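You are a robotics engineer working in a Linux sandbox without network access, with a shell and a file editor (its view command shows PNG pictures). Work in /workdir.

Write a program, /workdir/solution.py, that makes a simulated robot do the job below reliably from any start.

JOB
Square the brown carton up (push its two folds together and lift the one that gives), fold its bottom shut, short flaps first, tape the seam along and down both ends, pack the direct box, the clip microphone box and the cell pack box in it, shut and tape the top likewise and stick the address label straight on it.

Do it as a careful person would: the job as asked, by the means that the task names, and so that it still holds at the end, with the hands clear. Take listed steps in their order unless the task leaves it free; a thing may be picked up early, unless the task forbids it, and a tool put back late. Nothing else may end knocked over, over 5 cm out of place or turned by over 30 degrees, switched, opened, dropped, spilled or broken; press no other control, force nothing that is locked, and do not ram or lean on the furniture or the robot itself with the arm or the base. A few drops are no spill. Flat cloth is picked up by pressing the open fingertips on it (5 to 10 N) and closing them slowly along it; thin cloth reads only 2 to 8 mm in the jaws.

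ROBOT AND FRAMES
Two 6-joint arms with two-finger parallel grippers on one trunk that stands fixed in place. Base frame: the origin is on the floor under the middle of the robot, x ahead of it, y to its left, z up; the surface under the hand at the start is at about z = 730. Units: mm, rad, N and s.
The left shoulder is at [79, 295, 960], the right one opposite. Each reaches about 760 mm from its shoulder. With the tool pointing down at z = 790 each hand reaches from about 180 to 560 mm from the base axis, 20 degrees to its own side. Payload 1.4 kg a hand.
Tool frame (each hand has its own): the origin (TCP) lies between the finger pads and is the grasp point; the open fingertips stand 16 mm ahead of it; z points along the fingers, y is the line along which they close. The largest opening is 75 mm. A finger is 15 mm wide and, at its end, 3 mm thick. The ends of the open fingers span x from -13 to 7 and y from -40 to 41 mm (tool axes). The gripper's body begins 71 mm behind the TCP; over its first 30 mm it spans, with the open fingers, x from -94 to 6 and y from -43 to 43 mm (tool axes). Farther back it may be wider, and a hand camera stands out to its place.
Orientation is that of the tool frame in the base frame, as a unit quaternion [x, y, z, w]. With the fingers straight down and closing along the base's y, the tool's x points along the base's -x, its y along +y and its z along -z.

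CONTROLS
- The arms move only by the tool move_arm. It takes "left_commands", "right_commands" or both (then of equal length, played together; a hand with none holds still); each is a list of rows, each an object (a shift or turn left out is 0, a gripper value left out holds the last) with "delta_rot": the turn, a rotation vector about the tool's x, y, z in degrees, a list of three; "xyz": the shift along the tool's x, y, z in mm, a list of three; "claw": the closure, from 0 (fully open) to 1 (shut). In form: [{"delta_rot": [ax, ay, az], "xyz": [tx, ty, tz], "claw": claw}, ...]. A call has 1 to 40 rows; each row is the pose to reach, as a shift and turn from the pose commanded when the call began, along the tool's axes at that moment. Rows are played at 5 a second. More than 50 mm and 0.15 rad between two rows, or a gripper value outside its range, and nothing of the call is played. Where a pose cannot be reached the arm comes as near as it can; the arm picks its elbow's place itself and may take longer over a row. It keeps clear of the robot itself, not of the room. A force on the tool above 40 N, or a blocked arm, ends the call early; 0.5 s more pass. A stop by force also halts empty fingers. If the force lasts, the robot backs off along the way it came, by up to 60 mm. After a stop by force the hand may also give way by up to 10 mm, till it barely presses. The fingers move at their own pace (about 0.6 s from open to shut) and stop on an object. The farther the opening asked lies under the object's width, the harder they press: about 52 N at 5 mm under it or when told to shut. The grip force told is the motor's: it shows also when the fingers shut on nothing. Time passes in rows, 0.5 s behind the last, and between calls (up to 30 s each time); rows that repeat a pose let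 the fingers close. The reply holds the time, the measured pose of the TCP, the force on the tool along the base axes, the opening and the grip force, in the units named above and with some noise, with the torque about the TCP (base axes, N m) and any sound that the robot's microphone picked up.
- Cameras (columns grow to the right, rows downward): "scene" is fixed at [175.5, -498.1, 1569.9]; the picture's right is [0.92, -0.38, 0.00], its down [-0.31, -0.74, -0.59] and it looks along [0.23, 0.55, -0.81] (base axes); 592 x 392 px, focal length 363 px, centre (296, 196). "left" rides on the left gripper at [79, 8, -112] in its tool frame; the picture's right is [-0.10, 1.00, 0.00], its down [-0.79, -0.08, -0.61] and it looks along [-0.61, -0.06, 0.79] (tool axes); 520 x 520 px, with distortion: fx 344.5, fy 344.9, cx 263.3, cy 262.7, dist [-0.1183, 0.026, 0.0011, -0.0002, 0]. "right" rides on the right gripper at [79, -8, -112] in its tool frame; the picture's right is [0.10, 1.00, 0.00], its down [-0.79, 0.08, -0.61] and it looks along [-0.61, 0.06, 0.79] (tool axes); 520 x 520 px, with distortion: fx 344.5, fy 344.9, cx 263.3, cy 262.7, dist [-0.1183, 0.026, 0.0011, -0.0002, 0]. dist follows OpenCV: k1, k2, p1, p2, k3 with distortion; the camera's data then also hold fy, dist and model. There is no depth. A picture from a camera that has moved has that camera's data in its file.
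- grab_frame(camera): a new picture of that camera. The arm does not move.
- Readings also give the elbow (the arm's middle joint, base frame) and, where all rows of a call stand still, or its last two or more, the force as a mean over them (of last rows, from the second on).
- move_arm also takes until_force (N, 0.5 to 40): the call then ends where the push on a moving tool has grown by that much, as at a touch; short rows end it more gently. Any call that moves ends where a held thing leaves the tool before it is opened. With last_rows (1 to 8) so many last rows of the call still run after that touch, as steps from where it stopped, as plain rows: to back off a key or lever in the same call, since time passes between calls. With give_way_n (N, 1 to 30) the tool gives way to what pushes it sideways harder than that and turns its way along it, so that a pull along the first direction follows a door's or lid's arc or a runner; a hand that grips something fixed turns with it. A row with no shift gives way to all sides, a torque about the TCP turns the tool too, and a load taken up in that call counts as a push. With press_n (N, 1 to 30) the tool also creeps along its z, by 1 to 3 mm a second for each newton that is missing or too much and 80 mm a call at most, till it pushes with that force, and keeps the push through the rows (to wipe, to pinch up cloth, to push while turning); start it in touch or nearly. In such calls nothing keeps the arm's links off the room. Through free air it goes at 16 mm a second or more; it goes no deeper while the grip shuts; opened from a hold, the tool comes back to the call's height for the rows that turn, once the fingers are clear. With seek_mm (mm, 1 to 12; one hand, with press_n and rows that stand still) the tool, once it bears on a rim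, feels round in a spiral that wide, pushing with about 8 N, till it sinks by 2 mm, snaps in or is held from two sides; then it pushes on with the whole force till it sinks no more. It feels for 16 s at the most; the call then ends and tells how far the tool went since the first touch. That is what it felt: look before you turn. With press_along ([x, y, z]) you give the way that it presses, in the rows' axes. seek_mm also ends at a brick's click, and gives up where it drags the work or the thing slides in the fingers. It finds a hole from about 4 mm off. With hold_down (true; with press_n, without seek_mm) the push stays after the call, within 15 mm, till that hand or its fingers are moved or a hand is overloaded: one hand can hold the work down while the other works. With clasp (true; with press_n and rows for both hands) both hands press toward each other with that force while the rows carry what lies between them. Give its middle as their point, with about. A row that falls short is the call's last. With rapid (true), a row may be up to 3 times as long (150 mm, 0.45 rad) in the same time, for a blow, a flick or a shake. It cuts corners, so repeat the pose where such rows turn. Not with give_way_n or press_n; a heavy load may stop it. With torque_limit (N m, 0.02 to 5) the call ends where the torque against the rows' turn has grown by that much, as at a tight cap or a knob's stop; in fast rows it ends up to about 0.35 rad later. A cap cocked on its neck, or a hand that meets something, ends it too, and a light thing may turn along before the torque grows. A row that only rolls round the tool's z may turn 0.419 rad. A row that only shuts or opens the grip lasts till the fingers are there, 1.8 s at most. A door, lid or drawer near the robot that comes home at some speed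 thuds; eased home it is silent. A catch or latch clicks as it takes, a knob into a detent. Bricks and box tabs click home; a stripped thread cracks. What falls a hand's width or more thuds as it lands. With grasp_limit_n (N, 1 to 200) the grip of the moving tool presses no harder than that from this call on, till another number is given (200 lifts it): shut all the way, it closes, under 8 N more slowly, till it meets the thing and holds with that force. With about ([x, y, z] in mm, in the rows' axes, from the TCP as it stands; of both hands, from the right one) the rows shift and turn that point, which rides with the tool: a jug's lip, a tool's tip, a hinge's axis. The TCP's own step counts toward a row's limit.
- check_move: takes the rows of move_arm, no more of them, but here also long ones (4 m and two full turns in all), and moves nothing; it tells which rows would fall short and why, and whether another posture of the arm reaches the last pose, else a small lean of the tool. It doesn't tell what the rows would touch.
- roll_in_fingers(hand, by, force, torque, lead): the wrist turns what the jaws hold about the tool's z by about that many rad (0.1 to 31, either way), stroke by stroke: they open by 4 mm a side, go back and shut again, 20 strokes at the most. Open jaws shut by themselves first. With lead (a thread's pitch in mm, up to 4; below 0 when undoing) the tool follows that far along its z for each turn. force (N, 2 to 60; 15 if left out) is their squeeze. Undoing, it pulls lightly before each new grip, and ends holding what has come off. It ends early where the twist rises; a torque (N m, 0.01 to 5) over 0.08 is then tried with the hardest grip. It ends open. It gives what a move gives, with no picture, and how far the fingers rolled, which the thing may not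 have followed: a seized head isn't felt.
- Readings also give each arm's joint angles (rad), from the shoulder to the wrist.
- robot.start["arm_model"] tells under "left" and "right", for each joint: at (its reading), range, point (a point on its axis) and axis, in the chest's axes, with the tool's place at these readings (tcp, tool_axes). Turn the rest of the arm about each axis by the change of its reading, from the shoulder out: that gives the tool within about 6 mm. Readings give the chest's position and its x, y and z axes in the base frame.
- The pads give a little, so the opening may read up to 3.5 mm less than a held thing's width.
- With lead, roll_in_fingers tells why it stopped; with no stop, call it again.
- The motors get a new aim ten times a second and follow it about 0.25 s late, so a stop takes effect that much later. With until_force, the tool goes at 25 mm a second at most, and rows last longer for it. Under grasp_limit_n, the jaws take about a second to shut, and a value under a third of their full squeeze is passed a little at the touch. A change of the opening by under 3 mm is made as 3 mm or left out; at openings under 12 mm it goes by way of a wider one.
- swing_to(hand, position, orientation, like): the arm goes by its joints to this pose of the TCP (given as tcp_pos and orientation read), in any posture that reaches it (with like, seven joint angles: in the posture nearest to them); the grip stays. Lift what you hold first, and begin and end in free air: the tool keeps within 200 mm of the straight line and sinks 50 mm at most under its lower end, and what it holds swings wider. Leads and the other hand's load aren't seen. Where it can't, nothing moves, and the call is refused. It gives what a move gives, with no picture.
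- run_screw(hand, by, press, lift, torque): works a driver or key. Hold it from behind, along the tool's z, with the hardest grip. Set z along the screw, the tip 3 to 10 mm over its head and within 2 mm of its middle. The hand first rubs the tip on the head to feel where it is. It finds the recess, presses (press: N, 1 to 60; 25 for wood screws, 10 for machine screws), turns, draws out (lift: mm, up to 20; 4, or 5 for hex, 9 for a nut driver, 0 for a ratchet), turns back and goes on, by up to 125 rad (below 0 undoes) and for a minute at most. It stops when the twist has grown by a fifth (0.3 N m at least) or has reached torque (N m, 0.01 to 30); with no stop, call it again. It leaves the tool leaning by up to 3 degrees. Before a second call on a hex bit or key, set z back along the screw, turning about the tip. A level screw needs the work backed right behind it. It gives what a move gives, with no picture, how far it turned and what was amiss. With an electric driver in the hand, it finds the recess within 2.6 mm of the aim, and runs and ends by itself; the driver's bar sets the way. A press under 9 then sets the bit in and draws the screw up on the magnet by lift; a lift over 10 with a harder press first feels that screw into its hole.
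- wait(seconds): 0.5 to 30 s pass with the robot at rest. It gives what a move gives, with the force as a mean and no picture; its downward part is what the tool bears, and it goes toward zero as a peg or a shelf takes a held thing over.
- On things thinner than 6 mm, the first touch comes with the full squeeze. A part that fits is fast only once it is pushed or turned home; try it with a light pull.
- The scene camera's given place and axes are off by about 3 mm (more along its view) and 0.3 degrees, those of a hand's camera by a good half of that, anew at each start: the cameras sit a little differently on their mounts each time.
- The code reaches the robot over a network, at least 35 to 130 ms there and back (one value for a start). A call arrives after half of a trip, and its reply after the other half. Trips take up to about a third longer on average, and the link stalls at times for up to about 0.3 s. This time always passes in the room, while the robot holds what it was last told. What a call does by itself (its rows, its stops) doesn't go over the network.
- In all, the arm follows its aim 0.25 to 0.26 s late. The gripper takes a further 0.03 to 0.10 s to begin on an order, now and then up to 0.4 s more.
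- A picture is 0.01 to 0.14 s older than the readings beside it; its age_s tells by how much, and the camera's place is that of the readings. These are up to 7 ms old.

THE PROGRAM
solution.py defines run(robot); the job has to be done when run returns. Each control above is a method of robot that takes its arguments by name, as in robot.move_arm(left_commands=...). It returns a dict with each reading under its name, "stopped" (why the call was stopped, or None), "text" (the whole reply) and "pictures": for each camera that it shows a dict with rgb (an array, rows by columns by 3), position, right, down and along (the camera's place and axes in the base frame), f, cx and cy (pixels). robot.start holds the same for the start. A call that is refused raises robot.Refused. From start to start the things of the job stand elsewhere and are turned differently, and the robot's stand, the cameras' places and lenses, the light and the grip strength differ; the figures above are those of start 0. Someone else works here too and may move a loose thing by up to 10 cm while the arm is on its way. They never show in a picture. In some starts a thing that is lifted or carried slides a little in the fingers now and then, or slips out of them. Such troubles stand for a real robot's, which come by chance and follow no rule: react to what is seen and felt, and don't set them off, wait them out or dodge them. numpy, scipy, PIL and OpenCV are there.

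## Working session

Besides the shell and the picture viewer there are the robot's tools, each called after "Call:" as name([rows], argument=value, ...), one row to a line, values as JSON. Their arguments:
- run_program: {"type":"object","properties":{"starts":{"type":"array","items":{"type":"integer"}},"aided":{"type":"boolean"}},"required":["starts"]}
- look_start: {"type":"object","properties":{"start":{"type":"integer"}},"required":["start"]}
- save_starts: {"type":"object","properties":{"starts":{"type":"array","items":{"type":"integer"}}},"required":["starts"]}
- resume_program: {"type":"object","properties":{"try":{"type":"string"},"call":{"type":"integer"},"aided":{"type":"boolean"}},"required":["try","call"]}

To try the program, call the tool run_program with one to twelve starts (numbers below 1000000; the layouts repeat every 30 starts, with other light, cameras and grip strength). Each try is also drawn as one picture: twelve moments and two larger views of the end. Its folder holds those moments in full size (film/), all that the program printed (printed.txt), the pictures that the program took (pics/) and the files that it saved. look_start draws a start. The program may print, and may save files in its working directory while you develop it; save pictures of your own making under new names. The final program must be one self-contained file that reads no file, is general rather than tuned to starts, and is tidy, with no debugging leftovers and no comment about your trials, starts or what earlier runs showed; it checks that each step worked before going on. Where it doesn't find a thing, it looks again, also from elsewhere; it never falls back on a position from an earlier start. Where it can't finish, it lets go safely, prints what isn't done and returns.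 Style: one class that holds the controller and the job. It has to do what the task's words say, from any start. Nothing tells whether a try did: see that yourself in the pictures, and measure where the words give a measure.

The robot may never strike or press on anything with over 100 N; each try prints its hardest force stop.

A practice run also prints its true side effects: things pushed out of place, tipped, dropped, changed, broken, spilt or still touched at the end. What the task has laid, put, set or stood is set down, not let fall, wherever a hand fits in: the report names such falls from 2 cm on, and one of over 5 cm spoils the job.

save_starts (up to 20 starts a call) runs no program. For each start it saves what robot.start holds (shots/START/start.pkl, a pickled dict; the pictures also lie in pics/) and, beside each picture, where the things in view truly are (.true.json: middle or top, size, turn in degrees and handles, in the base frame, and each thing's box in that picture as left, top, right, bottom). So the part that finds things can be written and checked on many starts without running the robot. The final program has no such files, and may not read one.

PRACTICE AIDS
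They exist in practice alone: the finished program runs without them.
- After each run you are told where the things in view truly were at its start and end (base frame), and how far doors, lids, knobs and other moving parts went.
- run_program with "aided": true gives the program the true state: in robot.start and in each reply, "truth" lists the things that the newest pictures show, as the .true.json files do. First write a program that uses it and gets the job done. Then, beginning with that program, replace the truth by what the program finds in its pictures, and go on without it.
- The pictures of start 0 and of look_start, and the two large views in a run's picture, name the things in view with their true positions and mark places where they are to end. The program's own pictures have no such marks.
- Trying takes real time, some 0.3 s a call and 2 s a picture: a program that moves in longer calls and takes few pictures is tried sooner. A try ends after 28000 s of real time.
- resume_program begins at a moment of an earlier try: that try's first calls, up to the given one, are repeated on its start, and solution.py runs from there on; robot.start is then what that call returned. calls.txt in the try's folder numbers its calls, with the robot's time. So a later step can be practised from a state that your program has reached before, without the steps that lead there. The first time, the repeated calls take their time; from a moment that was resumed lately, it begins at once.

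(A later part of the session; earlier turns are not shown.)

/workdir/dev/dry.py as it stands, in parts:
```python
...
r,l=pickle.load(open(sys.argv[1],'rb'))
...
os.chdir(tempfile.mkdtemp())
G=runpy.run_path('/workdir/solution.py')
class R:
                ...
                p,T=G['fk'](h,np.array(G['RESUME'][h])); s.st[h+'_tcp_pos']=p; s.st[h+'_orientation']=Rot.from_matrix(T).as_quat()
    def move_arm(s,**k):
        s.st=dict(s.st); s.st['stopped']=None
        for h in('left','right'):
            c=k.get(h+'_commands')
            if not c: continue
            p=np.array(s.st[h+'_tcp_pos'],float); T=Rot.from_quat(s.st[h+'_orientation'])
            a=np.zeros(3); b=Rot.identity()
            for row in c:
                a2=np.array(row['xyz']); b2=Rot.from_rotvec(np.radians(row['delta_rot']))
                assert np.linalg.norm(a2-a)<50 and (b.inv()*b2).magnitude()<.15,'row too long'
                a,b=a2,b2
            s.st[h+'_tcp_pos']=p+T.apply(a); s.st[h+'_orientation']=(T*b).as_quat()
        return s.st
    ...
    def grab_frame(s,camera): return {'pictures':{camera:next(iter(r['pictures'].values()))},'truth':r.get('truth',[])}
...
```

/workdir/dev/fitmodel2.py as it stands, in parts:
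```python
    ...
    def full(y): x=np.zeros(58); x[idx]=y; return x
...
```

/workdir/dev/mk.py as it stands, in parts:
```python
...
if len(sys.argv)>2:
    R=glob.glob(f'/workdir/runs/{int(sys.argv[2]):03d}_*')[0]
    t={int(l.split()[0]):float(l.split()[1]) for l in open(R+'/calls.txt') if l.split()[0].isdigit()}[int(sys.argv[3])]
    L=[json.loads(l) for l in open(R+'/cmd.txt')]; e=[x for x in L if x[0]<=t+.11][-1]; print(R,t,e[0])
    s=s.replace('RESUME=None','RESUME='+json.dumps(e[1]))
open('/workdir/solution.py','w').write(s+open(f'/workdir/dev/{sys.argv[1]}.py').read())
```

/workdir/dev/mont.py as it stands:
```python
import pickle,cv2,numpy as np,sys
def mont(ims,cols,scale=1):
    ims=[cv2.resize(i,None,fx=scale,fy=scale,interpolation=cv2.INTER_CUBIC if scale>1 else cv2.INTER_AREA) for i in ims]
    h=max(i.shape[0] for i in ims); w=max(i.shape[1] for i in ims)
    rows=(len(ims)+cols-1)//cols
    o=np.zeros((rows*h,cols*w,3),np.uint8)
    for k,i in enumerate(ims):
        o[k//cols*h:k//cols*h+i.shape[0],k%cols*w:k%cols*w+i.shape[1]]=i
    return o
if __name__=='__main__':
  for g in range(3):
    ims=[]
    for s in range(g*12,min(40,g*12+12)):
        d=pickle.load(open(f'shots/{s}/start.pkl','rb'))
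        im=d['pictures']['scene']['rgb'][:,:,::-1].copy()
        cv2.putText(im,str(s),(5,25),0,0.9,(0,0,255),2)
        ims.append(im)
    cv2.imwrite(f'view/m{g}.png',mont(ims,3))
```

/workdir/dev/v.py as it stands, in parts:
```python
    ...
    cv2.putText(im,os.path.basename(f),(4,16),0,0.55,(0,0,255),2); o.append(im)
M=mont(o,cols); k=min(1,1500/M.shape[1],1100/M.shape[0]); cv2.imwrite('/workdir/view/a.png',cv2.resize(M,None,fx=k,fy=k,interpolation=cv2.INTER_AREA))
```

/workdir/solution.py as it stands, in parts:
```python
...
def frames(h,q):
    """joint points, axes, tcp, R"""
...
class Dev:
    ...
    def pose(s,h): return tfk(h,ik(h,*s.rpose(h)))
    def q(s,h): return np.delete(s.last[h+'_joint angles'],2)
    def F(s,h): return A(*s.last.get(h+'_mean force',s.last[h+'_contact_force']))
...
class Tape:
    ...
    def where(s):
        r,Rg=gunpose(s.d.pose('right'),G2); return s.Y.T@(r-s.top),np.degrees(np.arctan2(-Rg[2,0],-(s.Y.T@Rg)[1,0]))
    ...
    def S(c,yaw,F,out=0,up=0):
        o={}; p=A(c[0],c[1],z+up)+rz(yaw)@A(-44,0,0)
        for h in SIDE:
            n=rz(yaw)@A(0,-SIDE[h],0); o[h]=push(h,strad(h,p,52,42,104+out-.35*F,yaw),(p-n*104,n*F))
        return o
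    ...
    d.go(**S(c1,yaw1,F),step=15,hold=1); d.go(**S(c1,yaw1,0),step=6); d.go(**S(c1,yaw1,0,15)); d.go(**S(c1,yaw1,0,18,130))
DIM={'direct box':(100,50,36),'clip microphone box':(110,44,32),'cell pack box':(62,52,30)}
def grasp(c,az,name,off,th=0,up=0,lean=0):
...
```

View /workdir/start0/pics/000_scene.png

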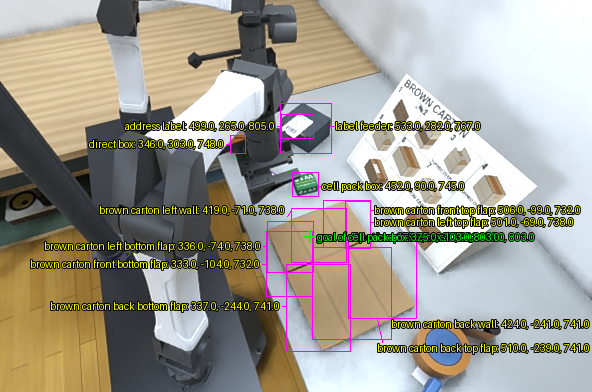

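```bash
mkdir -p /workdir/src && cd /workdir && cat > src/a_geometry.py <<'EOF'
"""Squares a flat carton up, shuts and tapes its bottom, packs three boxes, shuts, tapes and labels it.

Lengths are in mm, forces in N, joint angles in rad and all other angles in degrees. A pose is a pair of
a position and a rotation matrix in the base frame.
"""
import copy
import itertools
from types import SimpleNamespace

import cv2
import numpy as np
from scipy.sparse.csgraph import dijkstra
from scipy.spatial.transform import Rotation


# ---------------------------------------------------------------------------------------------- geometry

def vec(*values):
    return np.array(values, float)


def unit(v):
    return v / np.linalg.norm(v)


def sin(degrees):
    return np.sin(np.radians(degrees))


def cos(degrees):
    return np.cos(np.radians(degrees))


def wrap(degrees, period=360):
    return (degrees + period / 2) % period - period / 2


def bearing(v):
    return np.degrees(np.arctan2(v[1], v[0]))


def about(axis, degrees):
    """Rotation matrix about a coordinate axis, or a stack of them."""
    c, s = cos(degrees), sin(degrees)
    i, j = (axis + 1) % 3, (axis + 2) % 3
    R = np.zeros(np.shape(c) + (3, 3))
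    R[..., axis, axis] = 1
    R[..., i, i] = R[..., j, j] = c
    R[..., j, i], R[..., i, j] = s, -s
    return R


def rx(degrees):
    return about(0, degrees)


def ry(degrees):
    return about(1, degrees)


def rz(degrees):
    return about(2, degrees)


def turn(rotation_vector):
    return cv2.Rodrigues(np.asarray(rotation_vector, float))[0]


def turn_between(a, b):
    """Rotation vector, along the axes of a, that takes a to b."""
    return Rotation.from_matrix(a.T @ b).as_rotvec()


def compose(a, b):
    return a[0] + a[1] @ b[0], a[1] @ b[1]


def invert(a):
    return -a[1].T @ a[0], a[1].T


def shifted(pose, by):
    return pose[0] + by, pose[1]


def blend(a, b, share):
    return a[0] + (b[0] - a[0]) * share, a[1] @ turn(turn_between(a[1], b[1]) * share)


def steps_between(a, b, step, angle):
    need = max(np.linalg.norm(a[0] - b[0]) / step, np.linalg.norm(turn_between(a[1], b[1])) / angle)
    return max(1, int(np.ceil(need - 1e-6)))


def tip_at(point, R, spot=(-1.5, 0, 16)):
    """Tool pose that puts a spot of the tool, by default the shut fingertips, at a point."""
    return point - R @ vec(*spot), R


def beads(a, b, radius, count):
    """A row of balls (x, y, z, radius) from a to b."""
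    return np.c_[np.linspace(a, b, count), np.full(count, radius)]


# ------------------------------------------------------------------------------------------------ robot

UP = vec(0, 0, 1)
DOWN = np.diag([-1.0, 1.0, -1.0])
TABLE = 730.0
HANDS = ('left', 'right')
SIDE = {'left': 1, 'right': -1}
OTHER = {'left': 'right', 'right': 'left'}
SHOULDER = {hand: vec(60, 300 * SIDE[hand], 960) for hand in HANDS}
WIDEST = 75.0
WRIST = vec(-44, 0, -166.3)
LOWER = vec(-2.58, -1.53, 0.36, -1.535, 0.2, -2.058)
UPPER = vec(3.01, 2.05, 3.05, 1.535, 2.94, 2.058)
STIFFNESS = vec(300, 300, 300, 13, 13.3, 10)
FLEX = 0.35
# Spread of what the readings miss: joint zeros, tilt and shift of the arm's foot, turn and shift of its camera.
ARM_SPREAD = np.r_[[0.04] * 6, 0.015, 0.015, 0.002, 15, 8, 6, [0.003] * 3, [1.5] * 3]
SCENE_SPREAD = np.r_[[0.005] * 3, 3, 3, 5]


def chain(hand, q):
    """Joint points, joint axes, TCP and tool axes of the nominal arm; q may be a stack of postures."""
    s = SIDE[hand]
    a = np.moveaxis(np.degrees(q), -1, 0)
    yaw = rz(-s * a[0])
    upper = yaw @ ry(a[1])
    fore = upper @ ry(a[2] - 90)
    pitched = fore @ ry(a[3] - 90)
    swung = pitched @ rx(s * (a[4] - 90))
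    R = swung @ rz(s * a[5]) @ DOWN
    shoulder = SHOULDER[hand] + yaw @ vec(20, 0, 0)
    elbow = shoulder + upper @ vec(0, 0, 264)
    knuckle = elbow + fore @ vec(245, 0, 60)
    wrist = knuckle + pitched @ vec(0, 0, -74)
    points = np.stack([SHOULDER[hand] + 0 * wrist, shoulder, elbow, knuckle, wrist, wrist], -2)
    axes = np.stack([-s * yaw[..., 2]] + [yaw[..., 1]] * 3 + [s * pitched[..., 0], s * swung[..., 2]], -2)
    return points, axes, wrist - R @ WRIST, R


def solve_arm(hand, p, R):
    """Joint angles of the nominal arm for a pose or a stack of poses; NaN beyond its reach."""
    s = SIDE[hand]
    x, y, z = np.moveaxis(p + R @ WRIST - SHOULDER[hand], -1, 0)
    yaw = np.arctan2(y, x)
    M = rz(-np.degrees(yaw)) @ R @ DOWN
    swing = np.arcsin(np.clip(-M[..., 1, 2], -1, 1))
    pitch = np.arctan2(M[..., 0, 2], M[..., 2, 2])
    N = rx(-np.degrees(swing)) @ ry(-np.degrees(pitch)) @ M
    out, up = np.hypot(x, y) - 20 + 74 * np.sin(pitch), z + 74 * np.cos(pitch)
    fore = np.hypot(245, 60)
    cosine = (out ** 2 + up ** 2 - 264 ** 2 - fore ** 2) / (2 * 264 * fore)
    bend = np.arccos(np.where(np.abs(cosine) <= 1, cosine, np.nan))
    q2 = np.arctan2(out, up) - np.arctan2(fore * np.sin(bend), 264 + fore * cosine)
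    q3 = bend + np.arctan2(60, 245)
    q4 = wrap(pitch + np.pi - q2 - q3, 2 * np.pi)
    return np.stack([-s * yaw, q2, q3, q4, np.pi / 2 + s * swing, s * np.arctan2(N[..., 1, 0], N[..., 0, 0])], -1)


def slack(q):
    """How far a posture, or each of a stack, is from the nearest joint limit; -1 beyond reach."""
    return np.nan_to_num(np.minimum(q - LOWER, UPPER - q).min(-1), nan=-1.0)


def hand_balls(hand, width):
    """Balls that cover the fingers, the gripper and its camera, in the tool frame."""
    balls = [beads((x, -24, -88), (x, 24, -88), 24, 2) for x in (-72, -44, -16)]
    balls += [beads((-44, 0, -118), WRIST, 42, 3), beads((15, 0, -112), (50, 0, -112), 14, 2),
              [[79, 8 * SIDE[hand], -112, 22]]]
    for side, (along, count) in itertools.product((-1, 1), ((0, 2), (.12, 2), (.27, 3), (.5, 3), (.8, 3))):
        radius = max(3, 1.5 + 17 * along)
        y, z = side * (width / 2 + 1.5 + 17 * along), 13 - 81 * along
        balls.append(beads((6 - radius, y, z), (radius - 10 - 85 * along, y, z), radius, count))
    return np.vstack(balls)


# ----------------------------------------------------------------------------------------------- things

def part(centre, half, R=np.eye(3), sides=4):
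    """A block, or with more sides a cylinder about its z."""
    return SimpleNamespace(centre=vec(*centre), half=vec(*half), R=R, sides=sides)


def corners(piece):
    angles = (np.arange(piece.sides) + 0.5) * 360 / piece.sides
    ring = np.c_[cos(angles), sin(angles)] * (np.sqrt(2) if piece.sides == 4 else 1.01)
    local = np.vstack([np.c_[ring, np.full(piece.sides, z)] for z in (-1, 1)])
    return piece.centre + (local * piece.half) @ piece.R.T


def lattice(piece, spacing, inset=0.0):
    """Points that fill a part evenly."""
    spans = np.maximum(piece.half - inset, 0)
    local = np.array(list(itertools.product(*[np.linspace(-h, h, 1 + int(np.ceil(2 * h / spacing))) for h in spans])))
    if piece.sides > 4:
        local = local[np.linalg.norm(local[:, :2], axis=1) <= spans[0] * 1.05]
    return piece.centre + local @ piece.R.T


def gaps(balls, pieces):
    """Least distance between balls (..., n, 4) and parts, for each leading index."""
    R = np.array([piece.R for piece in pieces])
    centre = np.einsum('ki,kij->kj', [piece.centre for piece in pieces], R)
    local = (balls[..., :3] @ np.concatenate(R, 1)).reshape(balls.shape[:-1] + (-1, 3)) - centre
    beyond = np.abs(local) - np.array([piece.half for piece in pieces])
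    outside = np.maximum(beyond, 0)
    distance = np.sqrt(np.einsum('...i,...i', outside, outside)) + np.minimum(beyond.max(-1), 0)
    return (distance.min(-1) - balls[..., 3]).min(-1)


def ball_gaps(a, b):
    """Least distance between two sets of balls, for each leading index."""
    square = ((a[..., :3] ** 2).sum(-1)[..., None] + (b[..., :3] ** 2).sum(-1)[..., None, :]
              - 2 * a[..., :3] @ np.swapaxes(b[..., :3], -1, -2))
    return (np.sqrt(np.maximum(square, 0)) - a[..., 3:] - b[..., None, :, 3]).min((-1, -2))


BOXES = {'direct box': ('orange', vec(100, 50, 36)),
         'clip microphone box': ('purple', vec(110, 44, 32)),
         'cell pack box': ('green', vec(62, 52, 30))}
ROLLER = vec(141.5, -50.5, 0)
GUN = [part((38, 8, 0), (54.5, 54.5, 24), sides=16), part((-88, -17, 0), (65, 13, 17))]
GUN_NOSE = [part((95, -35, 0), (58, 27, 28))]
FEEDER = [part((0, 0, 0), (60, 59, 37.5))]
LABEL = [part((0, 0, 0), (28, 45, 0.3))]
LEAFLET = [part((0, 0, 0), (2, 210, 148), ry(27))]
PLATFORM = [part((-135, 0, 375), (300, 450, 375)), part((0, 0, 1200), (80, 70, 500))]
TABLE_TOP = part((700, 0, TABLE - 200), (900, 1500, 200))

# The carton's own x runs along its seams, y from its front to its back wall and z from its bottom to its top.
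# Its shape is the angle between its walls, then the angles of its flaps: two short and two long at each end.
SHEAR, BOTTOM, TOP = 0, 1, 5
ON_ITS_FRONT = np.array([[0.0, 0, 1], [1, 0, 0], [0, 1, 0]])
LYING, INVERTED, LYING_AGAIN, UPRIGHT = range(4)


def carton_parts(shape):
    across = vec(-cos(shape[SHEAR]), sin(shape[SHEAR]), 0)
    along = vec(1, 0, 0)
    walls = [(side * 100 * along, side * np.cross(across, UP), 70, 47) for side in (1, -1)]
    walls += [(side * 70 * across, side * vec(0, 1, 0), 102, 51) for side in (-1, 1)]
    pieces = []
    for index, (middle, out, length, height) in enumerate(walls):
        R = np.array([out, np.cross(UP, out), UP]).T
        pieces.append(part(middle + 2 * out, (2, length, height), R))
        for end, first in ((-1, BOTTOM), (1, TOP)):
            folded = R @ ry(-end * shape[first + index])
            hinge = middle + 2 * out + end * height * UP
            pieces.append(part(hinge + end * 35 * folded[:, 2], (2, length - 3, 35), folded))
    return pieces


def parts_of(thing, hidden=False):
    """The parts of a thing in the base frame; with hidden, also those that do not bear its colour."""
    pieces = thing.parts if thing.shape is None else carton_parts(thing.shape)
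    return [part(thing.p + thing.R @ piece.centre, piece.half, thing.R @ piece.R, piece.sides)
            for piece in pieces + (thing.extra if hidden else [])]


def points_of(thing):
    return np.vstack([corners(piece) for piece in parts_of(thing)])


def new_thing(name, colour, parts, height, shape=None, extra=()):
    return SimpleNamespace(name=name, colour=colour, parts=parts, extra=list(extra), shape=shape,
                           p=vec(0, 0, height), R=np.eye(3), holder=None, grip=None)
EOF
cat > src/b_motion.py <<'EOF'


class Packer:
    """The controller and the job."""

    def __init__(self, robot):
        self.robot = robot
        self.reply = robot.start
        self.random = np.random.default_rng(0)
        self.error = {hand: np.zeros(len(ARM_SPREAD)) for hand in HANDS}
        self.error['scene'] = np.zeros(len(SCENE_SPREAD))
        self.aim = {hand: self.joints(hand) for hand in HANDS}
        self.width = {hand: WIDEST for hand in HANDS}
        self.things = {}
        self.unseen = [part((700, 0, TABLE), (540, 900, 105)), part((900, 0, TABLE), (300, 900, 290))]
        self.sounds = []
        self.table = None

    # ------------------------------------------------------------------------------------ true kinematics

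    def joints(self, hand):
        return np.delete(np.array(self.reply[hand + '_joint angles'], float), 2)

    def foot(self, hand):
        """Pose that takes the nominal arm to where it really stands."""
        error, pivot = self.error[hand], SHOULDER[hand] - 40 * UP
        R = turn(error[6:9])
        return pivot - R @ pivot + error[9:12], R

    def forward(self, hand, q):
        """True joint points, TCP and tool axes at these joint readings."""
        points, _, p, R = chain(hand, q + self.error[hand][:6])
        shift, tilt = self.foot(hand)
        return points @ tilt.T + shift, p @ tilt.T + shift, tilt @ R

    def inverse(self, hand, pose):
        """Joint readings at which the tool truly has this pose."""
        shift, tilt = self.foot(hand)
        return solve_arm(hand, (pose[0] - shift) @ tilt, tilt.T @ pose[1]) - self.error[hand][:6]

    def pose(self, hand):
        return self.forward(hand, self.joints(hand))[1:]

    def aimed(self, hand):
        return self.forward(hand, self.aim[hand])[1:]

    def spot(self, hand, spot=(-1.5, 0, 16)):
        p, R = self.pose(hand)
        return p + R @ vec(*spot)

    def pushing(self, hand, pose, *loads):
        """The aim at which the soft arm rests at a pose while it exerts (point, force) loads."""
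        q = self.inverse(hand, pose)
        if np.isnan(q).any():
            return pose
        points, axes, p, _ = chain(hand, q)
        torque = sum((axes * np.cross(point + p - pose[0] - points, force)).sum(1) for point, force in loads)
        return self.forward(hand, q + torque / 1000 / STIFFNESS)[1:]

    # ------------------------------------------------------------------------------------------ clearance

    def load(self, hand):
        return next((thing for thing in self.things.values() if thing.holder == hand), None)

    def load_balls(self, thing, grip):
        """Balls that fill a thing which has this pose in the tool frame."""
        inside = copy.copy(thing)
        inside.p, inside.R = grip
        balls = []
        for piece in parts_of(inside, hidden=True):
            radius = max(piece.half.min(), 8)
            points = lattice(piece, max(1.2 * radius, 25), radius)
            balls.append(np.c_[points, np.full(len(points), radius)])
        return np.vstack(balls)

    def balls(self, hand, q, width=None, load=True):
        """Balls that cover an arm at a posture, or at each of a stack; load may be a (thing, grip) pair."""
        points, p, R = self.forward(hand, q)
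        local = hand_balls(hand, self.width[hand] if width is None else width)
        if load is True:
            load = self.load(hand) and (self.load(hand), self.load(hand).grip)
        if load:
            local = np.vstack([local, self.load_balls(*load)])
        links = [(0, 0, 50), (1, .25, 42), (1, .5, 42), (1, .75, 42), (2, 0, 46), (2, .2, 44), (2, .4, 44),
                 (2, .6, 42), (2, .8, 40), (3, 0, 40), (3, .5, 40)]
        arm = np.stack([points[..., k, :] * (1 - t) + points[..., k + 1, :] * t for k, t, _ in links], -2)
        centres = np.concatenate([arm, p[..., None, :] + local[:, :3] @ np.swapaxes(R, -1, -2)], -2)
        radii = np.r_[[radius for _, _, radius in links], local[:, 3]]
        return np.concatenate([centres, np.broadcast_to(radii[:, None], centres.shape[:-1] + (1,))], -1)

    def obstacles(self, skip=()):
        """The parts of all that stands around, but for the named things."""
        pieces = PLATFORM + self.unseen + ([] if 'table' in skip else [TABLE_TOP])
        for thing in self.things.values():
            if thing.name not in skip and not thing.holder:
                pieces = pieces + parts_of(thing, hidden=True)
        return pieces

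    def clearance(self, hand, q, skip=(), width=None, load=True):
        """Distance of an arm from the room, the things, its own foot and the other arm."""
        balls = self.balls(hand, q, width, load)
        foot = beads(SHOULDER[hand] - 150 * UP, SHOULDER[hand], 62, 4)
        gap = np.minimum(gaps(balls, self.obstacles(skip)), ball_gaps(balls[..., 9:, :], foot))
        gap = np.minimum(gap, ball_gaps(balls[..., 11:, :], balls[..., 1:5, :]))
        if 'arm' not in skip:
            gap = np.minimum(gap, ball_gaps(balls, self.balls(OTHER[hand], self.aim[OTHER[hand]])) - 5)
        return gap

    def route(self, hand, goal, width=None, room=22):
        """Postures that lead to a goal through free air, by a lazily checked road map; None if there are none."""
        ends = np.array([self.aim[hand], goal])
        weight = vec(400, 400, 350, 220, 200, 130)
        tight = np.minimum(self.clearance(hand, ends, width=width), room) - 2

        def free(q):
            away = np.linalg.norm((q[:, None] - ends) * weight, axis=-1)
            wrist = self.forward(hand, q)[0][:, 4] - SHOULDER[hand]
            ahead = (rz(SIDE[hand] * np.degrees(q[:, 0])) @ wrist[..., None])[:, 0, 0]
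            need = np.minimum((tight + 0.08 * away).min(1), room)
            return (self.clearance(hand, q, width=width) >= need) & (ahead > 70)

        def passable(a, b):
            return free(np.linspace(a, b, 3 + int(np.linalg.norm((a - b) * weight) / 14))[1:-1]).all()

        if passable(*ends):
            return [goal]
        _, p, R = self.forward(hand, ends)
        nodes, known = ends, {(0, 1): False}
        for spread in (0.2, 0.4, 0.7):
            lifts = [self.inverse(hand, (p + up * UP - back * R[..., 2], R))
                     for up, back in self.random.uniform(0, 400 * spread, (12, 2)) * (1, 0.6)]
            line = np.linspace(*ends, 60) + self.random.normal(0, spread, (60, 6)) - vec(0, spread / 2, 0, 0, 0, 0)
            fresh = np.vstack(lifts + [line])
            fresh = fresh[slack(fresh) > 0.03]
            nodes = np.vstack([nodes, fresh[free(fresh)]]) if len(fresh) else nodes
            cost = np.linalg.norm((nodes[:, None] - nodes) * weight, axis=-1) + 60
            for _ in range(120):
                for (i, j), good in known.items():
                    cost[i, j] = cost[j, i] = cost[i, j] if good else np.inf
                before = dijkstra(cost, indices=0, return_predecessors=True)[1]
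                if before[1] < 0:
                    break
                way = [1]
                while way[0]:
                    way.insert(0, before[way[0]])
                for edge in map(tuple, np.sort(np.c_[way[:-1], way[1:]])):
                    if edge not in known:
                        known[edge] = passable(*nodes[list(edge)])
                    if not known[edge]:
                        break
                else:
                    return list(nodes[way[1:]])
        return None

    # --------------------------------------------------------------------------------------------- moving

    def call(self, control, **arguments):
        self.reply = getattr(self.robot, control)(**arguments)
        self.sounds.append(str(self.reply.get('heard') or ''))
        for thing in self.things.values():
            if thing.holder:
                thing.p, thing.R = compose(self.pose(thing.holder), thing.grip)
        return self.reply

    def anchor(self, hand):
        """Makes the arm's aim known again, by aiming it at where it is."""
        self.aim[hand] = np.clip(self.joints(hand), LOWER, UPPER)
        _, _, p, R = chain(hand, self.aim[hand])
        try:
            self.call('swing_to', hand=hand, position=p.tolist(),
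                      orientation=Rotation.from_matrix(R).as_quat().tolist(), like=self.reply[hand + '_joint angles'])
        except self.robot.Refused:
            self.aim[hand] = self.joints(hand)

    def play(self, postures, width=None, hold=0, **options):
        """Plays equally long lists of postures; a width is one opening or one for each posture."""
        count = len(next(iter(postures.values())))
        width = {hand: np.broadcast_to(opening, count) for hand, opening in (width or {}).items()}
        rows, last = [], dict(self.aim)
        for k in list(range(count)) + [count - 1] * hold:
            pieces = 1
            while True:
                cut = {hand: np.linspace(last[hand], postures[hand][k], pieces + 1) for hand in postures}
                poses = [list(zip(*chain(hand, cut[hand])[2:])) for hand in cut]
                if all(steps_between(a, b, 45, 0.14) == 1 for line in poses for a, b in zip(line, line[1:])):
                    break
                pieces += 1
            rows += [(k, {hand: cut[hand][i + 1] for hand in cut}) for i in range(pieces)]
            last = rows[-1][1]
        for first in range(0, len(rows), 40):
            batch, commands = rows[first:first + 40], {}
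            for hand in postures:
                origin = invert(chain(hand, self.aim[hand])[2:])
                commands[hand + '_commands'] = []
                for k, posture in batch:
                    p, R = compose(origin, chain(hand, posture[hand])[2:])
                    row = {'xyz': p.tolist(), 'delta_rot': np.degrees(turn_between(np.eye(3), R)).tolist()}
                    if hand in width:
                        self.width[hand] = float(np.clip(width[hand][k], 0, WIDEST))
                        row['claw'] = 1 - self.width[hand] / WIDEST
                    commands[hand + '_commands'].append(row)
            stopped = self.call('move_arm', **commands, **options)['stopped']
            self.aim.update(batch[-1][1])
            if stopped:
                for hand in HANDS:
                    self.anchor(hand)
                raise RuntimeError(f'a move was stopped: {stopped}')

    def posture(self, hand, pose):
        q = self.inverse(hand, pose)
        if slack(q) < -0.12:
            raise RuntimeError(f'the {hand} hand cannot reach {pose[0].round()}')
        return np.clip(q, LOWER, UPPER)

    def move(self, paths, step=25, **options):
        """Moves one hand or both along straight lines to a pose, or through equally long lists of poses."""
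        paths = {hand: [self.aimed(hand)] + (path if isinstance(path, list) else [path])
                 for hand, path in paths.items()}
        postures = {hand: [] for hand in paths}
        for leg in range(len(next(iter(paths.values()))) - 1):
            count = max(steps_between(path[leg], path[leg + 1], step, 0.11) for path in paths.values())
            for hand, path in paths.items():
                postures[hand] += [self.posture(hand, blend(path[leg], path[leg + 1], (k + 1) / count))
                                   for k in range(count)]
        self.play(postures, **options)

    def grip(self, hand, width, **options):
        self.play({hand: [self.aim[hand]] * 3}, {hand: width}, **options)

    def travel(self, hand, goal, width=None, hold=1):
        """Takes an arm through free air to a pose or a posture, sending the other arm aside if need be."""
        goal = self.posture(hand, goal) if isinstance(goal, tuple) else goal
        widest = max(self.width[hand], width or 0)
        way = self.route(hand, goal, widest) if self.clearance(hand, goal, width=widest) > -8 else None
        if way is None and np.abs(self.aim[OTHER[hand]] - self.resting(OTHER[hand])).max() > 0.01:
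            self.follow(OTHER[hand], self.route(OTHER[hand], self.resting(OTHER[hand])) or [])
            way = self.route(hand, goal, widest)
        way = way or self.route(hand, goal, widest, room=8)
        if way is None:
            raise RuntimeError(f'the {hand} arm finds no free way')
        self.follow(hand, way, width, hold)

    def follow(self, hand, way, width=None, hold=1):
        if not way:
            return
        postures = [q for q in way for _ in range(2)][:-1]
        self.play({hand: postures}, None if width is None else {hand: width}, hold)
        if np.abs(self.joints(hand) - self.aim[hand]).max() > (0.2 if self.load(hand) else 0.07):
            self.anchor(hand)
            raise RuntimeError(f'the {hand} arm did not arrive')

    def resting(self, hand):
        s = SIDE[hand]
        return self.inverse(hand, (vec(200, 500 * s, 1060), rz(52 * s) @ ry(-25) @ DOWN))

    def rest(self, *hands):
        for hand in hands:
            if np.abs(self.aim[hand] - self.resting(hand)).max() > 0.01:
                self.travel(hand, self.resting(hand))

    def settle(self, hand, pose, within=1.5):
        """Leans the aim against sag and friction till the tool is at a pose; gives the shift that took."""
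        for _ in range(3):
            miss = tip_at(pose[0] + 16 * pose[1][:, 2], pose[1], (0, 0, 0))[0] - self.spot(hand, (0, 0, 16))
            if np.linalg.norm(miss) < within:
                break
            self.move({hand: shifted(self.aimed(hand), np.clip(0.8 * miss, -8, 8))}, hold=1)
        return self.aimed(hand)[0] - pose[0]
EOF
cat > src/c_vision.py <<'EOF'

    # --------------------------------------------------------------------------------------------- seeing

    def picture(self, camera):
        return self.view_of(camera, self.robot.grab_frame(camera=camera)['pictures'][camera])

    def view_of(self, camera, shot):
        return SimpleNamespace(camera=camera, shot=shot, joints={hand: self.joints(hand) for hand in HANDS},
                               widths={hand: self.reply[hand + '_width'] for hand in HANDS})

    def viewpoints(self, hand, target, near, far, count=600):
        """Free postures from which a hand's camera sees a point beside its fingers."""
        shot = self.robot.start['pictures'][hand]
        start = np.delete(np.array(self.robot.start[hand + '_joint angles'], float), 2)
        axes = np.array([shot['right'], shot['down'], shot['along']]).T
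        place, axes = compose(invert(chain(hand, start)[2:]), (vec(*shot['position']), axes))
        heading, pitch, lean, roll, distance = self.random.uniform(
            (-35, -10, -35, -90, near), (35, 85, 35, 90, far), (count, 5)).T
        R = rz(bearing(target - SHOULDER[hand]) + heading) @ ry(-pitch) @ rx(lean) @ rz(roll) @ DOWN
        ray = R @ axes @ unit(vec(0, -0.36, 1))
        q = self.inverse(hand, (target - ray * distance[:, None] - R @ place, R))
        q = q[(slack(q) > 0.08) & (ray[:, 2] < -0.45)]
        return q[self.clearance(hand, q) > 28] if len(q) else q

    def survey_views(self):
        """Pictures of the whole table from postures that differ as much as possible."""
        targets = {'left': [(400, 350), (600, 200), (400, 150), (620, 0), (450, 0), (350, -100), (500, -150),
                            (400, -200), (450, -80)],
                   'right': [(420, -520), (520, -450), (680, -300), (400, -350), (330, -220), (520, -220),
                             (420, -150), (660, -80), (450, -30)]}
        self.rest(*HANDS)
        views = [self.picture('scene')]
        for hand in HANDS:
            used = [self.aim[hand]]
            for x, y in targets[hand]:
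                q = self.viewpoints(hand, vec(x, y, TABLE), 280, 450)
                if len(q):
                    novelty = np.linalg.norm((q[:, None] - used) * vec(0.3, 1, 1, 1, 1.5, 0.6), axis=-1).min(1)
                    used.append(q[novelty.argmax()])
                    self.travel(hand, used[-1], hold=3)
                    views.append(self.picture(hand))
            views.append(self.picture('scene'))
            self.rest(hand)
        return views
EOF
cat > src/z_run.py <<'EOF'


def run(robot):
    Packer(robot).work()
EOF
cat > dev/dbg.py <<'EOF'


# ================================================================ dev only
import os, sys, pickle, base64, zlib, time, traceback
np.set_printoptions(suppress=True, linewidth=200, precision=1)
if os.path.exists('.link'): sys.stdout = open('log.txt', 'w', buffering=1)
KNOWN = {'stops so far', 'stopped', 'text', 't', 'truth', 'pictures', 'chest position', 'chest axes', 'heard'} | {h + k for h in HANDS for k in ('_tcp_pos', '_orientation', '_contact_force', '_wrist_torque', '_width', '_gripper_force', '_joint angles', '_elbow')}
class Dbg(Packer):
    npic = 0; truth = {}; fresh = {}
    def log(self, *a): print(f"[{self.reply['t']:.0f}]", *a)
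    def call(self, control, **a):
        r = super().call(control, **a)
        ex = {k: v for k, v in r.items() if k not in KNOWN and 'joints allow' not in k and 'mean force' not in k}
        if r.get('stopped'): self.log('STOP', str(r['stopped'])[:150], [f.name for f in traceback.extract_stack()[-7:-2]])
        elif ex: self.log('EXTRA', str(ex)[:200], [f.name for f in traceback.extract_stack()[-7:-2]])
        return r
    def picture(self, camera):
        r = self.robot.grab_frame(camera=camera); self.npic += 1
        self.fresh = {t['name']: t for t in r.get('truth', [])}; self.truth = {**self.truth, **self.fresh}
        shot = r['pictures'][camera]
        rec = dict(camera=camera, shot={**shot, 'rgb': cv2.imencode('.png', shot['rgb'])[1]}, reply={k: v for k, v in self.reply.items() if k not in ('pictures', 'truth', 'text')}, truth=self.fresh, error=copy.deepcopy(self.error), things=copy.deepcopy(self.things), where=[f.name for f in traceback.extract_stack()[-6:-1]])
        pickle.dump(rec, open(f'v{self.npic:03d}.pkl', 'wb'))
        v = self.view_of(camera, shot); v.n = self.npic
        return v
EOF
cat > dev/b.py <<'EOF'
#!/usr/bin/env python3
# b.py final | b.py tN [run stage] : builds solution.py
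import sys,glob,base64,zlib,pickle
s=''.join(open(f).read() for f in sorted(glob.glob('/workdir/src/*.py')))
if sys.argv[1]!='final':
    s+=open('/workdir/dev/dbg.py').read()
    st='None'
    if len(sys.argv)>2:
        R=glob.glob(f'/workdir/runs/{int(sys.argv[2]):03d}_*')[0]; b=open(f'{R}/ck_{sys.argv[3]}.pkl','rb').read(); t=pickle.loads(b)['t']
        n=[int(l.split()[0]) for l in open(R+'/calls.txt') if l.split()[0].isdigit() and abs(float(l.split()[1])-t)<.06 and 'grab' not in l]
        print(R.split('/')[-1],'call',n); st=repr(base64.b64encode(zlib.compress(b)))
    s+=f'\nSTATE={st}\n'+open(f'/workdir/dev/{sys.argv[1]}.py').read()
open('/workdir/solution.py','w').write(s)
EOF
cat > dev/t1.py <<'EOF'
def run(robot):
    d=Dbg(robot); t=time.process_time()
    for h in HANDS:
        p=d.pose(h)[0]; d.anchor(h); d.log('anchor',d.pose(h)[0]-p,d.reply['text'][:200] if h=='left' else '')
    pickle.dump({k:v for k,v in robot.start.items()},open('start.pkl','wb'))
    v=d.survey_views(); d.log(len(v),'views',time.process_time()-t)
EOF
python3 dev/b.py t1 && python3 -c "
import solution as S,pickle,numpy as np,sys
sys.path.insert(0,'dev'); import base
for h in S.HANDS:
    q=np.array([.3,.4,1.4,1.1,1.2,.5]); a=S.chain(h,q); b=base.frames(h,q); print([abs(x-y).max().round(6) for x,y in zip(a,b)], abs(S.solve_arm(h,*a[2:])-q).max())
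class R: start=pickle.load(open('shots/16/start.pkl','rb'))
P=S.Packer(R)
for h in S.HANDS: print(P.resting(h),P.clearance(h,P.resting(h)),P.clearance(h,P.aim[h]),len(P.viewpoints(h,S.vec(400,-200,730),280,450)))
print(R.start['pictures'].keys()); print(S.np.__version__,S.cv2.__version__)
"; head -5 runs/066*/calls.txt; du -sh runs; df -h . | tail -1; cat dev/dry.py
```

```text
[np.float64(0.0), np.float64(0.0), np.float64(0.0), np.float64(0.0)] 4.440892098500626e-16
[np.float64(0.0), np.float64(0.0), np.float64(0.0), np.float64(0.0)] 4.440892098500626e-16
[-0.97 -0.29  1.76  1.23  1.55 -0.05] 86.13533854398815 99.92995982923142 4
[-0.97 -0.29  1.76  1.23  1.55 -0.05] 86.13533854398815 94.22270345593506 152
dict_keys(['scene', 'right', 'left'])
2.3.5 4.12.0
1 2.2 s move_arm
2 3.5 s move_arm
3 7.8 s move_arm
4 9.3 s move_arm
5 11.1 s move_arm
1.3G	runs
/dev/vda        252G  3.3G   78G   5% /
#!/usr/bin/env python3
# dry run of solution.py: ideal arms, frozen truth (from a pkl)
import sys,os,io,pickle,runpy,numpy as np,tempfile,contextlib,traceback
from scipy.spatial.transform import Rotation as Rot
r,l=pickle.load(open(sys.argv[1],'rb'))
T={t['name']:t for t in pickle.load(open('/workdir/runs/034_start16/r2_s.pkl','rb'))[0]['truth'] if 'carton' not in t['name']}; T.update({t['name']:t for t in r['truth']}); r['truth']=list(T.values())
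if len(sys.argv)>2:
    sh=np.array([float(v) for v in sys.argv[2].split(',')])
    for t in r['truth']:
        if 'brown' in t['name']:
            for k in('centre','pivot'):
                if k in t: t[k]=list(t[k]+sh)
os.chdir(tempfile.mkdtemp())
G=runpy.run_path('/workdir/solution.py')
class R:
    def __init__(s):
        s.start=dict(l); s.st=dict(l); s.n=0
        if G['RESUME']:
            for h in('left','right'):
                p,T=G['fk'](h,np.array(G['RESUME'][h])); s.st[h+'_tcp_pos']=p; s.st[h+'_orientation']=Rot.from_matrix(T).as_quat()
    def move_arm(s,**k):
        s.st=dict(s.st); s.st['stopped']=None
        for h in('left','right'):
            c=k.get(h+'_commands')
            if not c: continue
            p=np.array(s.st[h+'_tcp_pos'],float); T=Rot.from_quat(s.st[h+'_orientation'])
            a=np.zeros(3); b=Rot.identity()
            for row in c:
                a2=np.array(row['xyz']); b2=Rot.from_rotvec(np.radians(row['delta_rot']))
                assert np.linalg.norm(a2-a)<50 and (b.inv()*b2).magnitude()<.15,'row too long'
                a,b=a2,b2
            s.st[h+'_tcp_pos']=p+T.apply(a); s.st[h+'_orientation']=(T*b).as_quat()
        return s.st
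    def wait(s,**k): return s.st
    def grab_frame(s,camera): return {'pictures':{camera:next(iter(r['pictures'].values()))},'truth':r.get('truth',[])}
o=io.StringIO()
try:
    with contextlib.redirect_stdout(o): G['run'](R())
    print('dry ok')
except Exception as e:
    print(o.getvalue()[-400:]); tb=traceback.extract_tb(sys.exc_info()[2]); print([ (t.lineno,t.line[:110]) for t in tb[1:3]]); print('DRY FAIL',repr(e))
```

Call:
run_program(starts=[0,22,2,12], aided=true)

```text
start 0: the program ran to its end; ended at 106 s after 45 calls; force stops 0; side effects: none; picture: runs/068_start0/film.png
truly, at the start (base frame, mm): brown carton middle [420.0, -101.0, 732.0], turned -88.0 degrees; direct box middle [346.0, 303.0, 748.0], turned -24.0 degrees; brown carton inside top [375.0, -103.0, 803.0], turned -88.0 degrees; clip microphone box middle [342.0, 172.0, 746.0], turned -60.0 degrees; cell pack box middle [452.0, 90.0, 745.0], turned -5.0 degrees; address label middle [499.0, 265.0, 805.0], turned -63.0 degrees; brown carton left bottom flap middle [336.0, -74.0, 738.0], turned to 0.0 degrees (shut 90.0, open 0.0); brown carton front bottom flap middle [333.0, -104.0, 732.0], turned to 0.0 degrees (shut 90.0, open 0.0); brown carton left wall middle [419.0, -71.0, 738.0], turned to 2.0 degrees (shut 90.0, open 0.0); label feeder middle [533.0, 282.0, 767.0], turned -63.0 degrees; brown carton back bottom flap middle [337.0, -244.0, 741.0], turned to 0.0 degrees (shut 90.0, open 0.0); brown carton left top flap middle [501.0, -69.0, 738.0], turned to 0.0 degrees (shut 90.0, open 0.0); brown carton back wall middle [424.0, -241.0, 741.0], turned to 178.0 degrees (shut 90.0, open 0.0); brown carton front top flap middle [506.0, -99.0, 732.0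], turned to 0.0 degrees (shut 90.0, open 0.0); brown carton back top flap middle [510.0, -239.0, 741.0], turned to 0.0 degrees (shut 90.0, open 0.0)
truly, at the end (base frame, mm): brown carton middle [420.0, -101.0, 732.0], turned -88.0 degrees; direct box middle [346.0, 303.0, 748.0], turned -24.0 degrees; brown carton inside top [375.0, -103.0, 803.0], turned -88.0 degrees; clip microphone box middle [342.0, 172.0, 746.0], turned -60.0 degrees; cell pack box middle [452.0, 90.0, 745.0], turned -5.0 degrees; address label middle [499.0, 265.0, 805.0], turned -63.0 degrees; brown carton back bottom flap middle [337.0, -244.0, 741.0], turned to 0.0 degrees (shut 90.0, open 0.0)
truly, parts that move: brown carton left bottom flap turns from 90 (shut) to 0 (open) degrees: 0 at the start, 0 to 0 on the way, 0 at the end; brown carton front bottom flap turns from 90 (shut) to 0 (open) degrees: 0 at the start, 0 to 0 on the way, 0 at the end; brown carton left wall turns from 90 (shut) to 0 (open) degrees: 2 at the start, 2 to 2 on the way, 2 at the end; brown carton back bottom flap turns from 90 (shut) to 0 (open) degrees: 0 at the start, 0 to 0 on the way, 0 at the end; brown carton left top flap turns from 90 (shut) to 0 (open) degrees: 0 at the start, 0 to 0 on the way, 0 at the end; brown carton back wall turns from 90 (shut) to 0 (open) degrees: 178 at the start, 178 to 178 on the way, 178 at the end; brown carton front top flap turns from 90 (shut) to 0 (open) degrees: 0 at the start, 0 to 0 on the way, 0 at the end; brown carton back top flap turns from 90 (shut) to 0 (open) degrees: 0 at the start, 0 to 0 on the way, 0 at the end

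start 22: the program ran to its end; ended at 99 s after 45 calls; force stops 0; side effects: none; picture: runs/068_start22/film.png
truly, at the start (base frame, mm): direct box middle [651.0, 64.0, 748.0], turned 40.0 degrees; brown carton inside top [517.0, -229.0, 803.0], turned -106.0 degrees; clip microphone box middle [478.0, 1.0, 746.0], turned 48.0 degrees; cell pack box middle [713.0, -89.0, 745.0], turned -90.0 degrees; address label middle [770.0, 62.0, 805.0], turned -115.0 degrees; brown carton left bottom flap middle [489.0, -189.0, 738.0], turned to 0.0 degrees (shut 90.0, open 0.0); brown carton front bottom flap middle [477.0, -217.0, 732.0], turned to 0.0 degrees (shut 90.0, open 0.0); brown carton back bottom flap middle [439.0, -352.0, 741.0], turned to 0.0 degrees (shut 90.0, open 0.0); brown carton left wall middle [568.0, -212.0, 738.0], turned to 2.0 degrees (shut 90.0, open 0.0); brown carton back wall middle [522.0, -375.0, 741.0], turned to 178.0 degrees (shut 90.0, open 0.0)
truly, at the end (base frame, mm): brown carton middle [560.0, -241.0, 732.0], turned -106.0 degrees; direct box middle [651.0, 64.0, 748.0], turned 40.0 degrees; brown carton inside top [517.0, -229.0, 803.0], turned -106.0 degrees; clip microphone box middle [478.0, 1.0, 746.0], turned 48.0 degrees; cell pack box middle [713.0, -89.0, 745.0], turned -90.0 degrees; address label middle [770.0, 62.0, 805.0], turned -115.0 degrees; brown carton right bottom flap middle [435.0, -382.0, 734.0], turned to -0.0 degrees (shut 90.0, open 0.0); brown carton back bottom flap middle [439.0, -352.0, 741.0], turned to 0.0 degrees (shut 90.0, open 0.0)
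truly, parts that move: brown carton left bottom flap turns from 90 (shut) to 0 (open) degrees: 0 at the start, 0 to 0 on the way, 0 at the end; brown carton front bottom flap turns from 90 (shut) to 0 (open) degrees: 0 at the start, 0 to 0 on the way, 0 at the end; brown carton back bottom flap turns from 90 (shut) to 0 (open) degrees: 0 at the start, 0 to 0 on the way, 0 at the end; brown carton left wall turns from 90 (shut) to 0 (open) degrees: 2 at the start, 2 to 2 on the way, 2 at the end; brown carton back wall turns from 90 (shut) to 0 (open) degrees: 178 at the start, 178 to 178 on the way, 178 at the end; brown carton left top flap turns from 90 (shut) to 0 (open) degrees: 0 at the start, 0 to 0 on the way, 0 at the end; brown carton front top flap turns from 90 (shut) to 0 (open) degrees: 0 at the start, 0 to 0 on the way, 0 at the end; brown carton back top flap turns from 90 (shut) to 0 (open) degrees: 0 at the start, 0 to 0 on the way, 0 at the end

start 2: the program ran to its end; ended at 105 s after 45 calls; force stops 0; side effects: none; picture: runs/068_start2/film.png
truly, at the start (base frame, mm): brown carton middle [375.0, -211.0, 732.0], turned 63.0 degrees; direct box middle [496.0, 145.0, 748.0], turned -172.0 degrees; brown carton inside top [414.0, -232.0, 803.0], turned 63.0 degrees; clip microphone box middle [360.0, 142.0, 746.0], turned 49.0 degrees; cell pack box middle [607.0, -166.0, 745.0], turned 123.0 degrees; address label middle [635.0, 45.0, 805.0], turned -108.0 degrees; brown carton left bottom flap middle [434.0, -276.0, 738.0], turned to 0.0 degrees (shut 90.0, open 0.0); brown carton left wall middle [361.0, -238.0, 738.0], turned to 2.0 degrees (shut 90.0, open 0.0); brown carton front bottom flap middle [451.0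, -251.0, 732.0], turned to 0.0 degrees (shut 90.0, open 0.0); brown carton left top flap middle [287.0, -200.0, 738.0], turned to 0.0 degrees (shut 90.0, open 0.0); brown carton front top flap middle [298.0, -172.0, 732.0], turned to 0.0 degrees (shut 90.0, open 0.0); brown carton back bottom flap middle [515.0, -127.0, 741.0], turned to 0.0 degrees (shut 90.0, open 0.0); brown carton back wall middle [439.0, -87.0, 741.0], turned to 178.0 degrees (shut 90.0, open 0.0); blue tape gun middle [485.0, -507.0, 759.0], turned 11.0 degrees; brown carton back top flap middle [362.0, -47.0, 741.0], turned to 0.0 degrees (shut 90.0, open 0.0); carton leaflet middle [783.0, -374.0, 863.0], turned -95.0 degrees
truly, at the end (base frame, mm): direct box middle [496.0, 145.0, 748.0], turned -172.0 degrees; brown carton inside top [414.0, -232.0, 803.0], turned 63.0 degrees; clip microphone box middle [360.0, 142.0, 746.0], turned 49.0 degrees; cell pack box middle [607.0, -166.0, 745.0], turned 123.0 degrees; address label middle [635.0, 45.0, 805.0], turned -108.0 degrees; blue tape gun middle [485.0, -507.0, 759.0], turned 11.0 degrees; brown carton left wall middle [361.0, -238.0, 738.0], turned to 2.0 degrees (shut 90.0, open 0.0); brown carton left top flap middle [287.0, -200.0, 738.0], turned to 0.0 degrees (shut 90.0, open 0.0)
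truly, parts that move: brown carton left bottom flap turns from 90 (shut) to 0 (open) degrees: 0 at the start, 0 to 0 on the way, 0 at the end; brown carton left wall turns from 90 (shut) to 0 (open) degrees: 2 at the start, 2 to 2 on the way, 2 at the end; brown carton front bottom flap turns from 90 (shut) to 0 (open) degrees: 0 at the start, 0 to 0 on the way, 0 at the end; brown carton left top flap turns from 90 (shut) to 0 (open) degrees: 0 at the start, 0 to 0 on the way, 0 at the end; brown carton front top flap turns from 90 (shut) to 0 (open) degrees: 0 at the start, 0 to 0 on the way, 0 at the end; brown carton back bottom flap turns from 90 (shut) to 0 (open) degrees: 0 at the start, 0 to 0 on the way, 0 at the end; brown carton back wall turns from 90 (shut) to 0 (open) degrees: 178 at the start, 178 to 178 on the way, 178 at the end; brown carton back top flap turns from 90 (shut) to 0 (open) degrees: 0 at the start, 0 to 0 on the way, 0 at the end

start 12: the program ran to its end; ended at 100 s after 45 calls; force stops 0; side effects: none; picture: runs/068_start12/film.png
truly, at the start (base frame, mm): brown carton middle [331.0, -172.0, 732.0], turned -83.0 degrees; direct box middle [403.0, 186.0, 748.0], turned 135.0 degrees; brown carton inside top [286.0, -177.0, 803.0], turned -83.0 degrees; clip microphone box middle [284.0, 18.0, 746.0], turned 63.0 degrees; cell pack box middle [593.0, -21.0, 745.0], turned 50.0 degrees; address label middle [514.0, 127.0, 805.0], turned -106.0 degrees; brown carton left wall middle [327.0, -142.0, 738.0], turned to 2.0 degrees (shut 90.0, open 0.0); brown carton back wall middle [348.0, -311.0, 741.0], turned to 178.0 degrees (shut 90.0, open 0.0); brown carton front bottom flap middle [245.0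, -182.0, 732.0], turned to 0.0 degrees (shut 90.0, open 0.0); brown carton left bottom flap middle [245.0, -152.0, 738.0], turned to 0.0 degrees (shut 90.0, open 0.0); brown carton back bottom flap middle [262.0, -321.0, 741.0], turned to 0.0 degrees (shut 90.0, open 0.0); brown carton front top flap middle [416.0, -161.0, 732.0], turned to 0.0 degrees (shut 90.0, open 0.0); brown carton left top flap middle [409.0, -132.0, 738.0], turned to 0.0 degrees (shut 90.0, open 0.0); brown carton back top flap middle [434.0, -300.0, 741.0], turned to 0.0 degrees (shut 90.0, open 0.0); blue tape gun middle [403.0, -539.0, 759.0], turned -4.0 degrees; carton leaflet middle [737.0, -307.0, 863.0], turned -92.0 degrees
truly, at the end (base frame, mm): brown carton middle [331.0, -172.0, 732.0], turned -83.0 degrees; direct box middle [403.0, 186.0, 748.0], turned 135.0 degrees; brown carton inside top [286.0, -177.0, 803.0], turned -83.0 degrees; clip microphone box middle [284.0, 18.0, 746.0], turned 63.0 degrees; cell pack box middle [593.0, -21.0, 745.0], turned 50.0 degrees; address label middle [514.0, 127.0, 805.0], turned -106.0 degrees; brown carton back bottom flap middle [262.0, -321.0, 741.0], turned to 0.0 degrees (shut 90.0, open 0.0); blue tape gun middle [403.0, -539.0, 759.0], turned -4.0 degrees; brown carton back wall middle [348.0, -311.0, 741.0], turned to 178.0 degrees (shut 90.0, open 0.0); brown carton back top flap middle [434.0, -300.0, 741.0], turned to 0.0 degrees (shut 90.0, open 0.0)
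truly, parts that move: brown carton left wall turns from 90 (shut) to 0 (open) degrees: 2 at the start, 2 to 2 on the way, 2 at the end; brown carton back wall turns from 90 (shut) to 0 (open) degrees: 178 at the start, 178 to 178 on the way, 178 at the end; brown carton front bottom flap turns from 90 (shut) to 0 (open) degrees: 0 at the start, 0 to 0 on the way, 0 at the end; brown carton left bottom flap turns from 90 (shut) to 0 (open) degrees: 0 at the start, 0 to 0 on the way, 0 at the end; brown carton back bottom flap turns from 90 (shut) to 0 (open) degrees: 0 at the start, 0 to 0 on the way, 0 at the end; brown carton front top flap turns from 90 (shut) to 0 (open) degrees: 0 at the start, 0 to 0 on the way, 0 at the end; brown carton left top flap turns from 90 (shut) to 0 (open) degrees: 0 at the start, 0 to 0 on the way, 0 at the end; brown carton back top flap turns from 90 (shut) to 0 (open) degrees: 0 at the start, 0 to 0 on the way, 0 at the end
```

```bash
cd /workdir && cat runs/068_start*/log.txt | cut -c1-300; cat runs/068_start0/printed.txt | head; ls runs/068_start0 | head -40 | tr '\n' ' '; cat > dev/vv.py <<'EOF'
#!/usr/bin/env python3
# vv.py run cols scale n n n... : montage of saved views
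import sys,glob,pickle,cv2,numpy as np
sys.path.insert(0,'/workdir/dev')
from mont import mont
def load(R,n):
    r=pickle.load(open(f'{R}/v{n:03d}.pkl','rb')); r['shot']['rgb']=cv2.imdecode(r['shot']['rgb'],1); return r
def show(ims,cols,W=1500,H=1150):
    h=max(i.shape[0] for _,i in ims); o=[]
    for n,im in ims:
        k=h/im.shape[0]; im=np.ascontiguousarray(cv2.resize(im,None,fx=k,fy=k)); cv2.putText(im,str(n),(4,24),0,.9,(0,0,255),2); o.append(im)
    M=mont(o,cols); k=min(W/M.shape[1],H/M.shape[0]); cv2.imwrite('/workdir/view/a.png',cv2.resize(M,None,fx=k,fy=k,interpolation=cv2.INTER_AREA if k<1 else cv2.INTER_CUBIC))
if __name__=='__main__':
    R=glob.glob('/workdir/runs/'+sys.argv[1])[0]; N=[int(a) for a in sys.argv[3:]] or range(1,len(glob.glob(R+'/v*.pkl'))+1)
    show([(n,load(R,n)['shot']['rgb'][:,:,::-1]) for n in N],int(sys.argv[2]))
EOF
python3 dev/vv.py 068_start0 5
```

```text
[1] anchor [-0.2 -0.5  0. ] t: 0.8
left_tcp_pos: [327.5, 221.9, 990.6]
left_orientation: [0.002, 1.0, 0.001, 0.002]
left_contact_force: [-0.3, -0.5, -0.4]
left_wrist_torque: [-0.03, -0.01, 0.01]
left_width: 75.1
left_gripper_for
[2] anchor [0. 0. 0.] 
[106] 21 views 1.3731298939999999
[1] anchor [0. 0. 0.] t: 0.8
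left_tcp_pos: [285.4, 426.0, 996.1]
left_orientation: [-0.002, 1.0, 0.004, 0.002]
left_contact_force: [0.4, -0.3, 1.5]
left_wrist_torque: [0.02, 0.01, -0.03]
left_width: 74.9
left_gripper_force
[2] anchor [0. 0. 0.] 
[100] 21 views 1.538727572
[1] anchor [0. 0. 0.] t: 0.8
left_tcp_pos: [364.8, 467.2, 946.0]
left_orientation: [-0.002, 1.0, 0.003, 0.002]
left_contact_force: [-0.2, -0.8, 0.7]
left_wrist_torque: [0.01, 0.03, 0.02]
left_width: 75.1
left_gripper_force
[2] anchor [0. 0. 0.] 
[105] 21 views 1.4105673250000001
[1] anchor [ 0.  -0.   0.6] t: 0.8
left_tcp_pos: [322.9, 82.9, 945.8]
left_orientation: [0.002, 1.0, 0.004, -0.001]
left_contact_force: [0.3, -0.6, 0.0]
left_wrist_torque: [0.01, -0.01, 0.03]
left_width: 75.0
left_gripper_force:
[2] anchor [0. 0. 0.] 
[99] 21 views 1.459681167
calls.txt film film.png log.txt pics printed.txt solution.py start.pkl v001.pkl v002.pkl v003.pkl v004.pkl v005.pkl v006.pkl v007.pkl v008.pkl v009.pkl v010.pkl v011.pkl v012.pkl v013.pkl v014.pkl v015.pkl v016.pkl v017.pkl v018.pkl v019.pkl v020.pkl v021.pkl 
```

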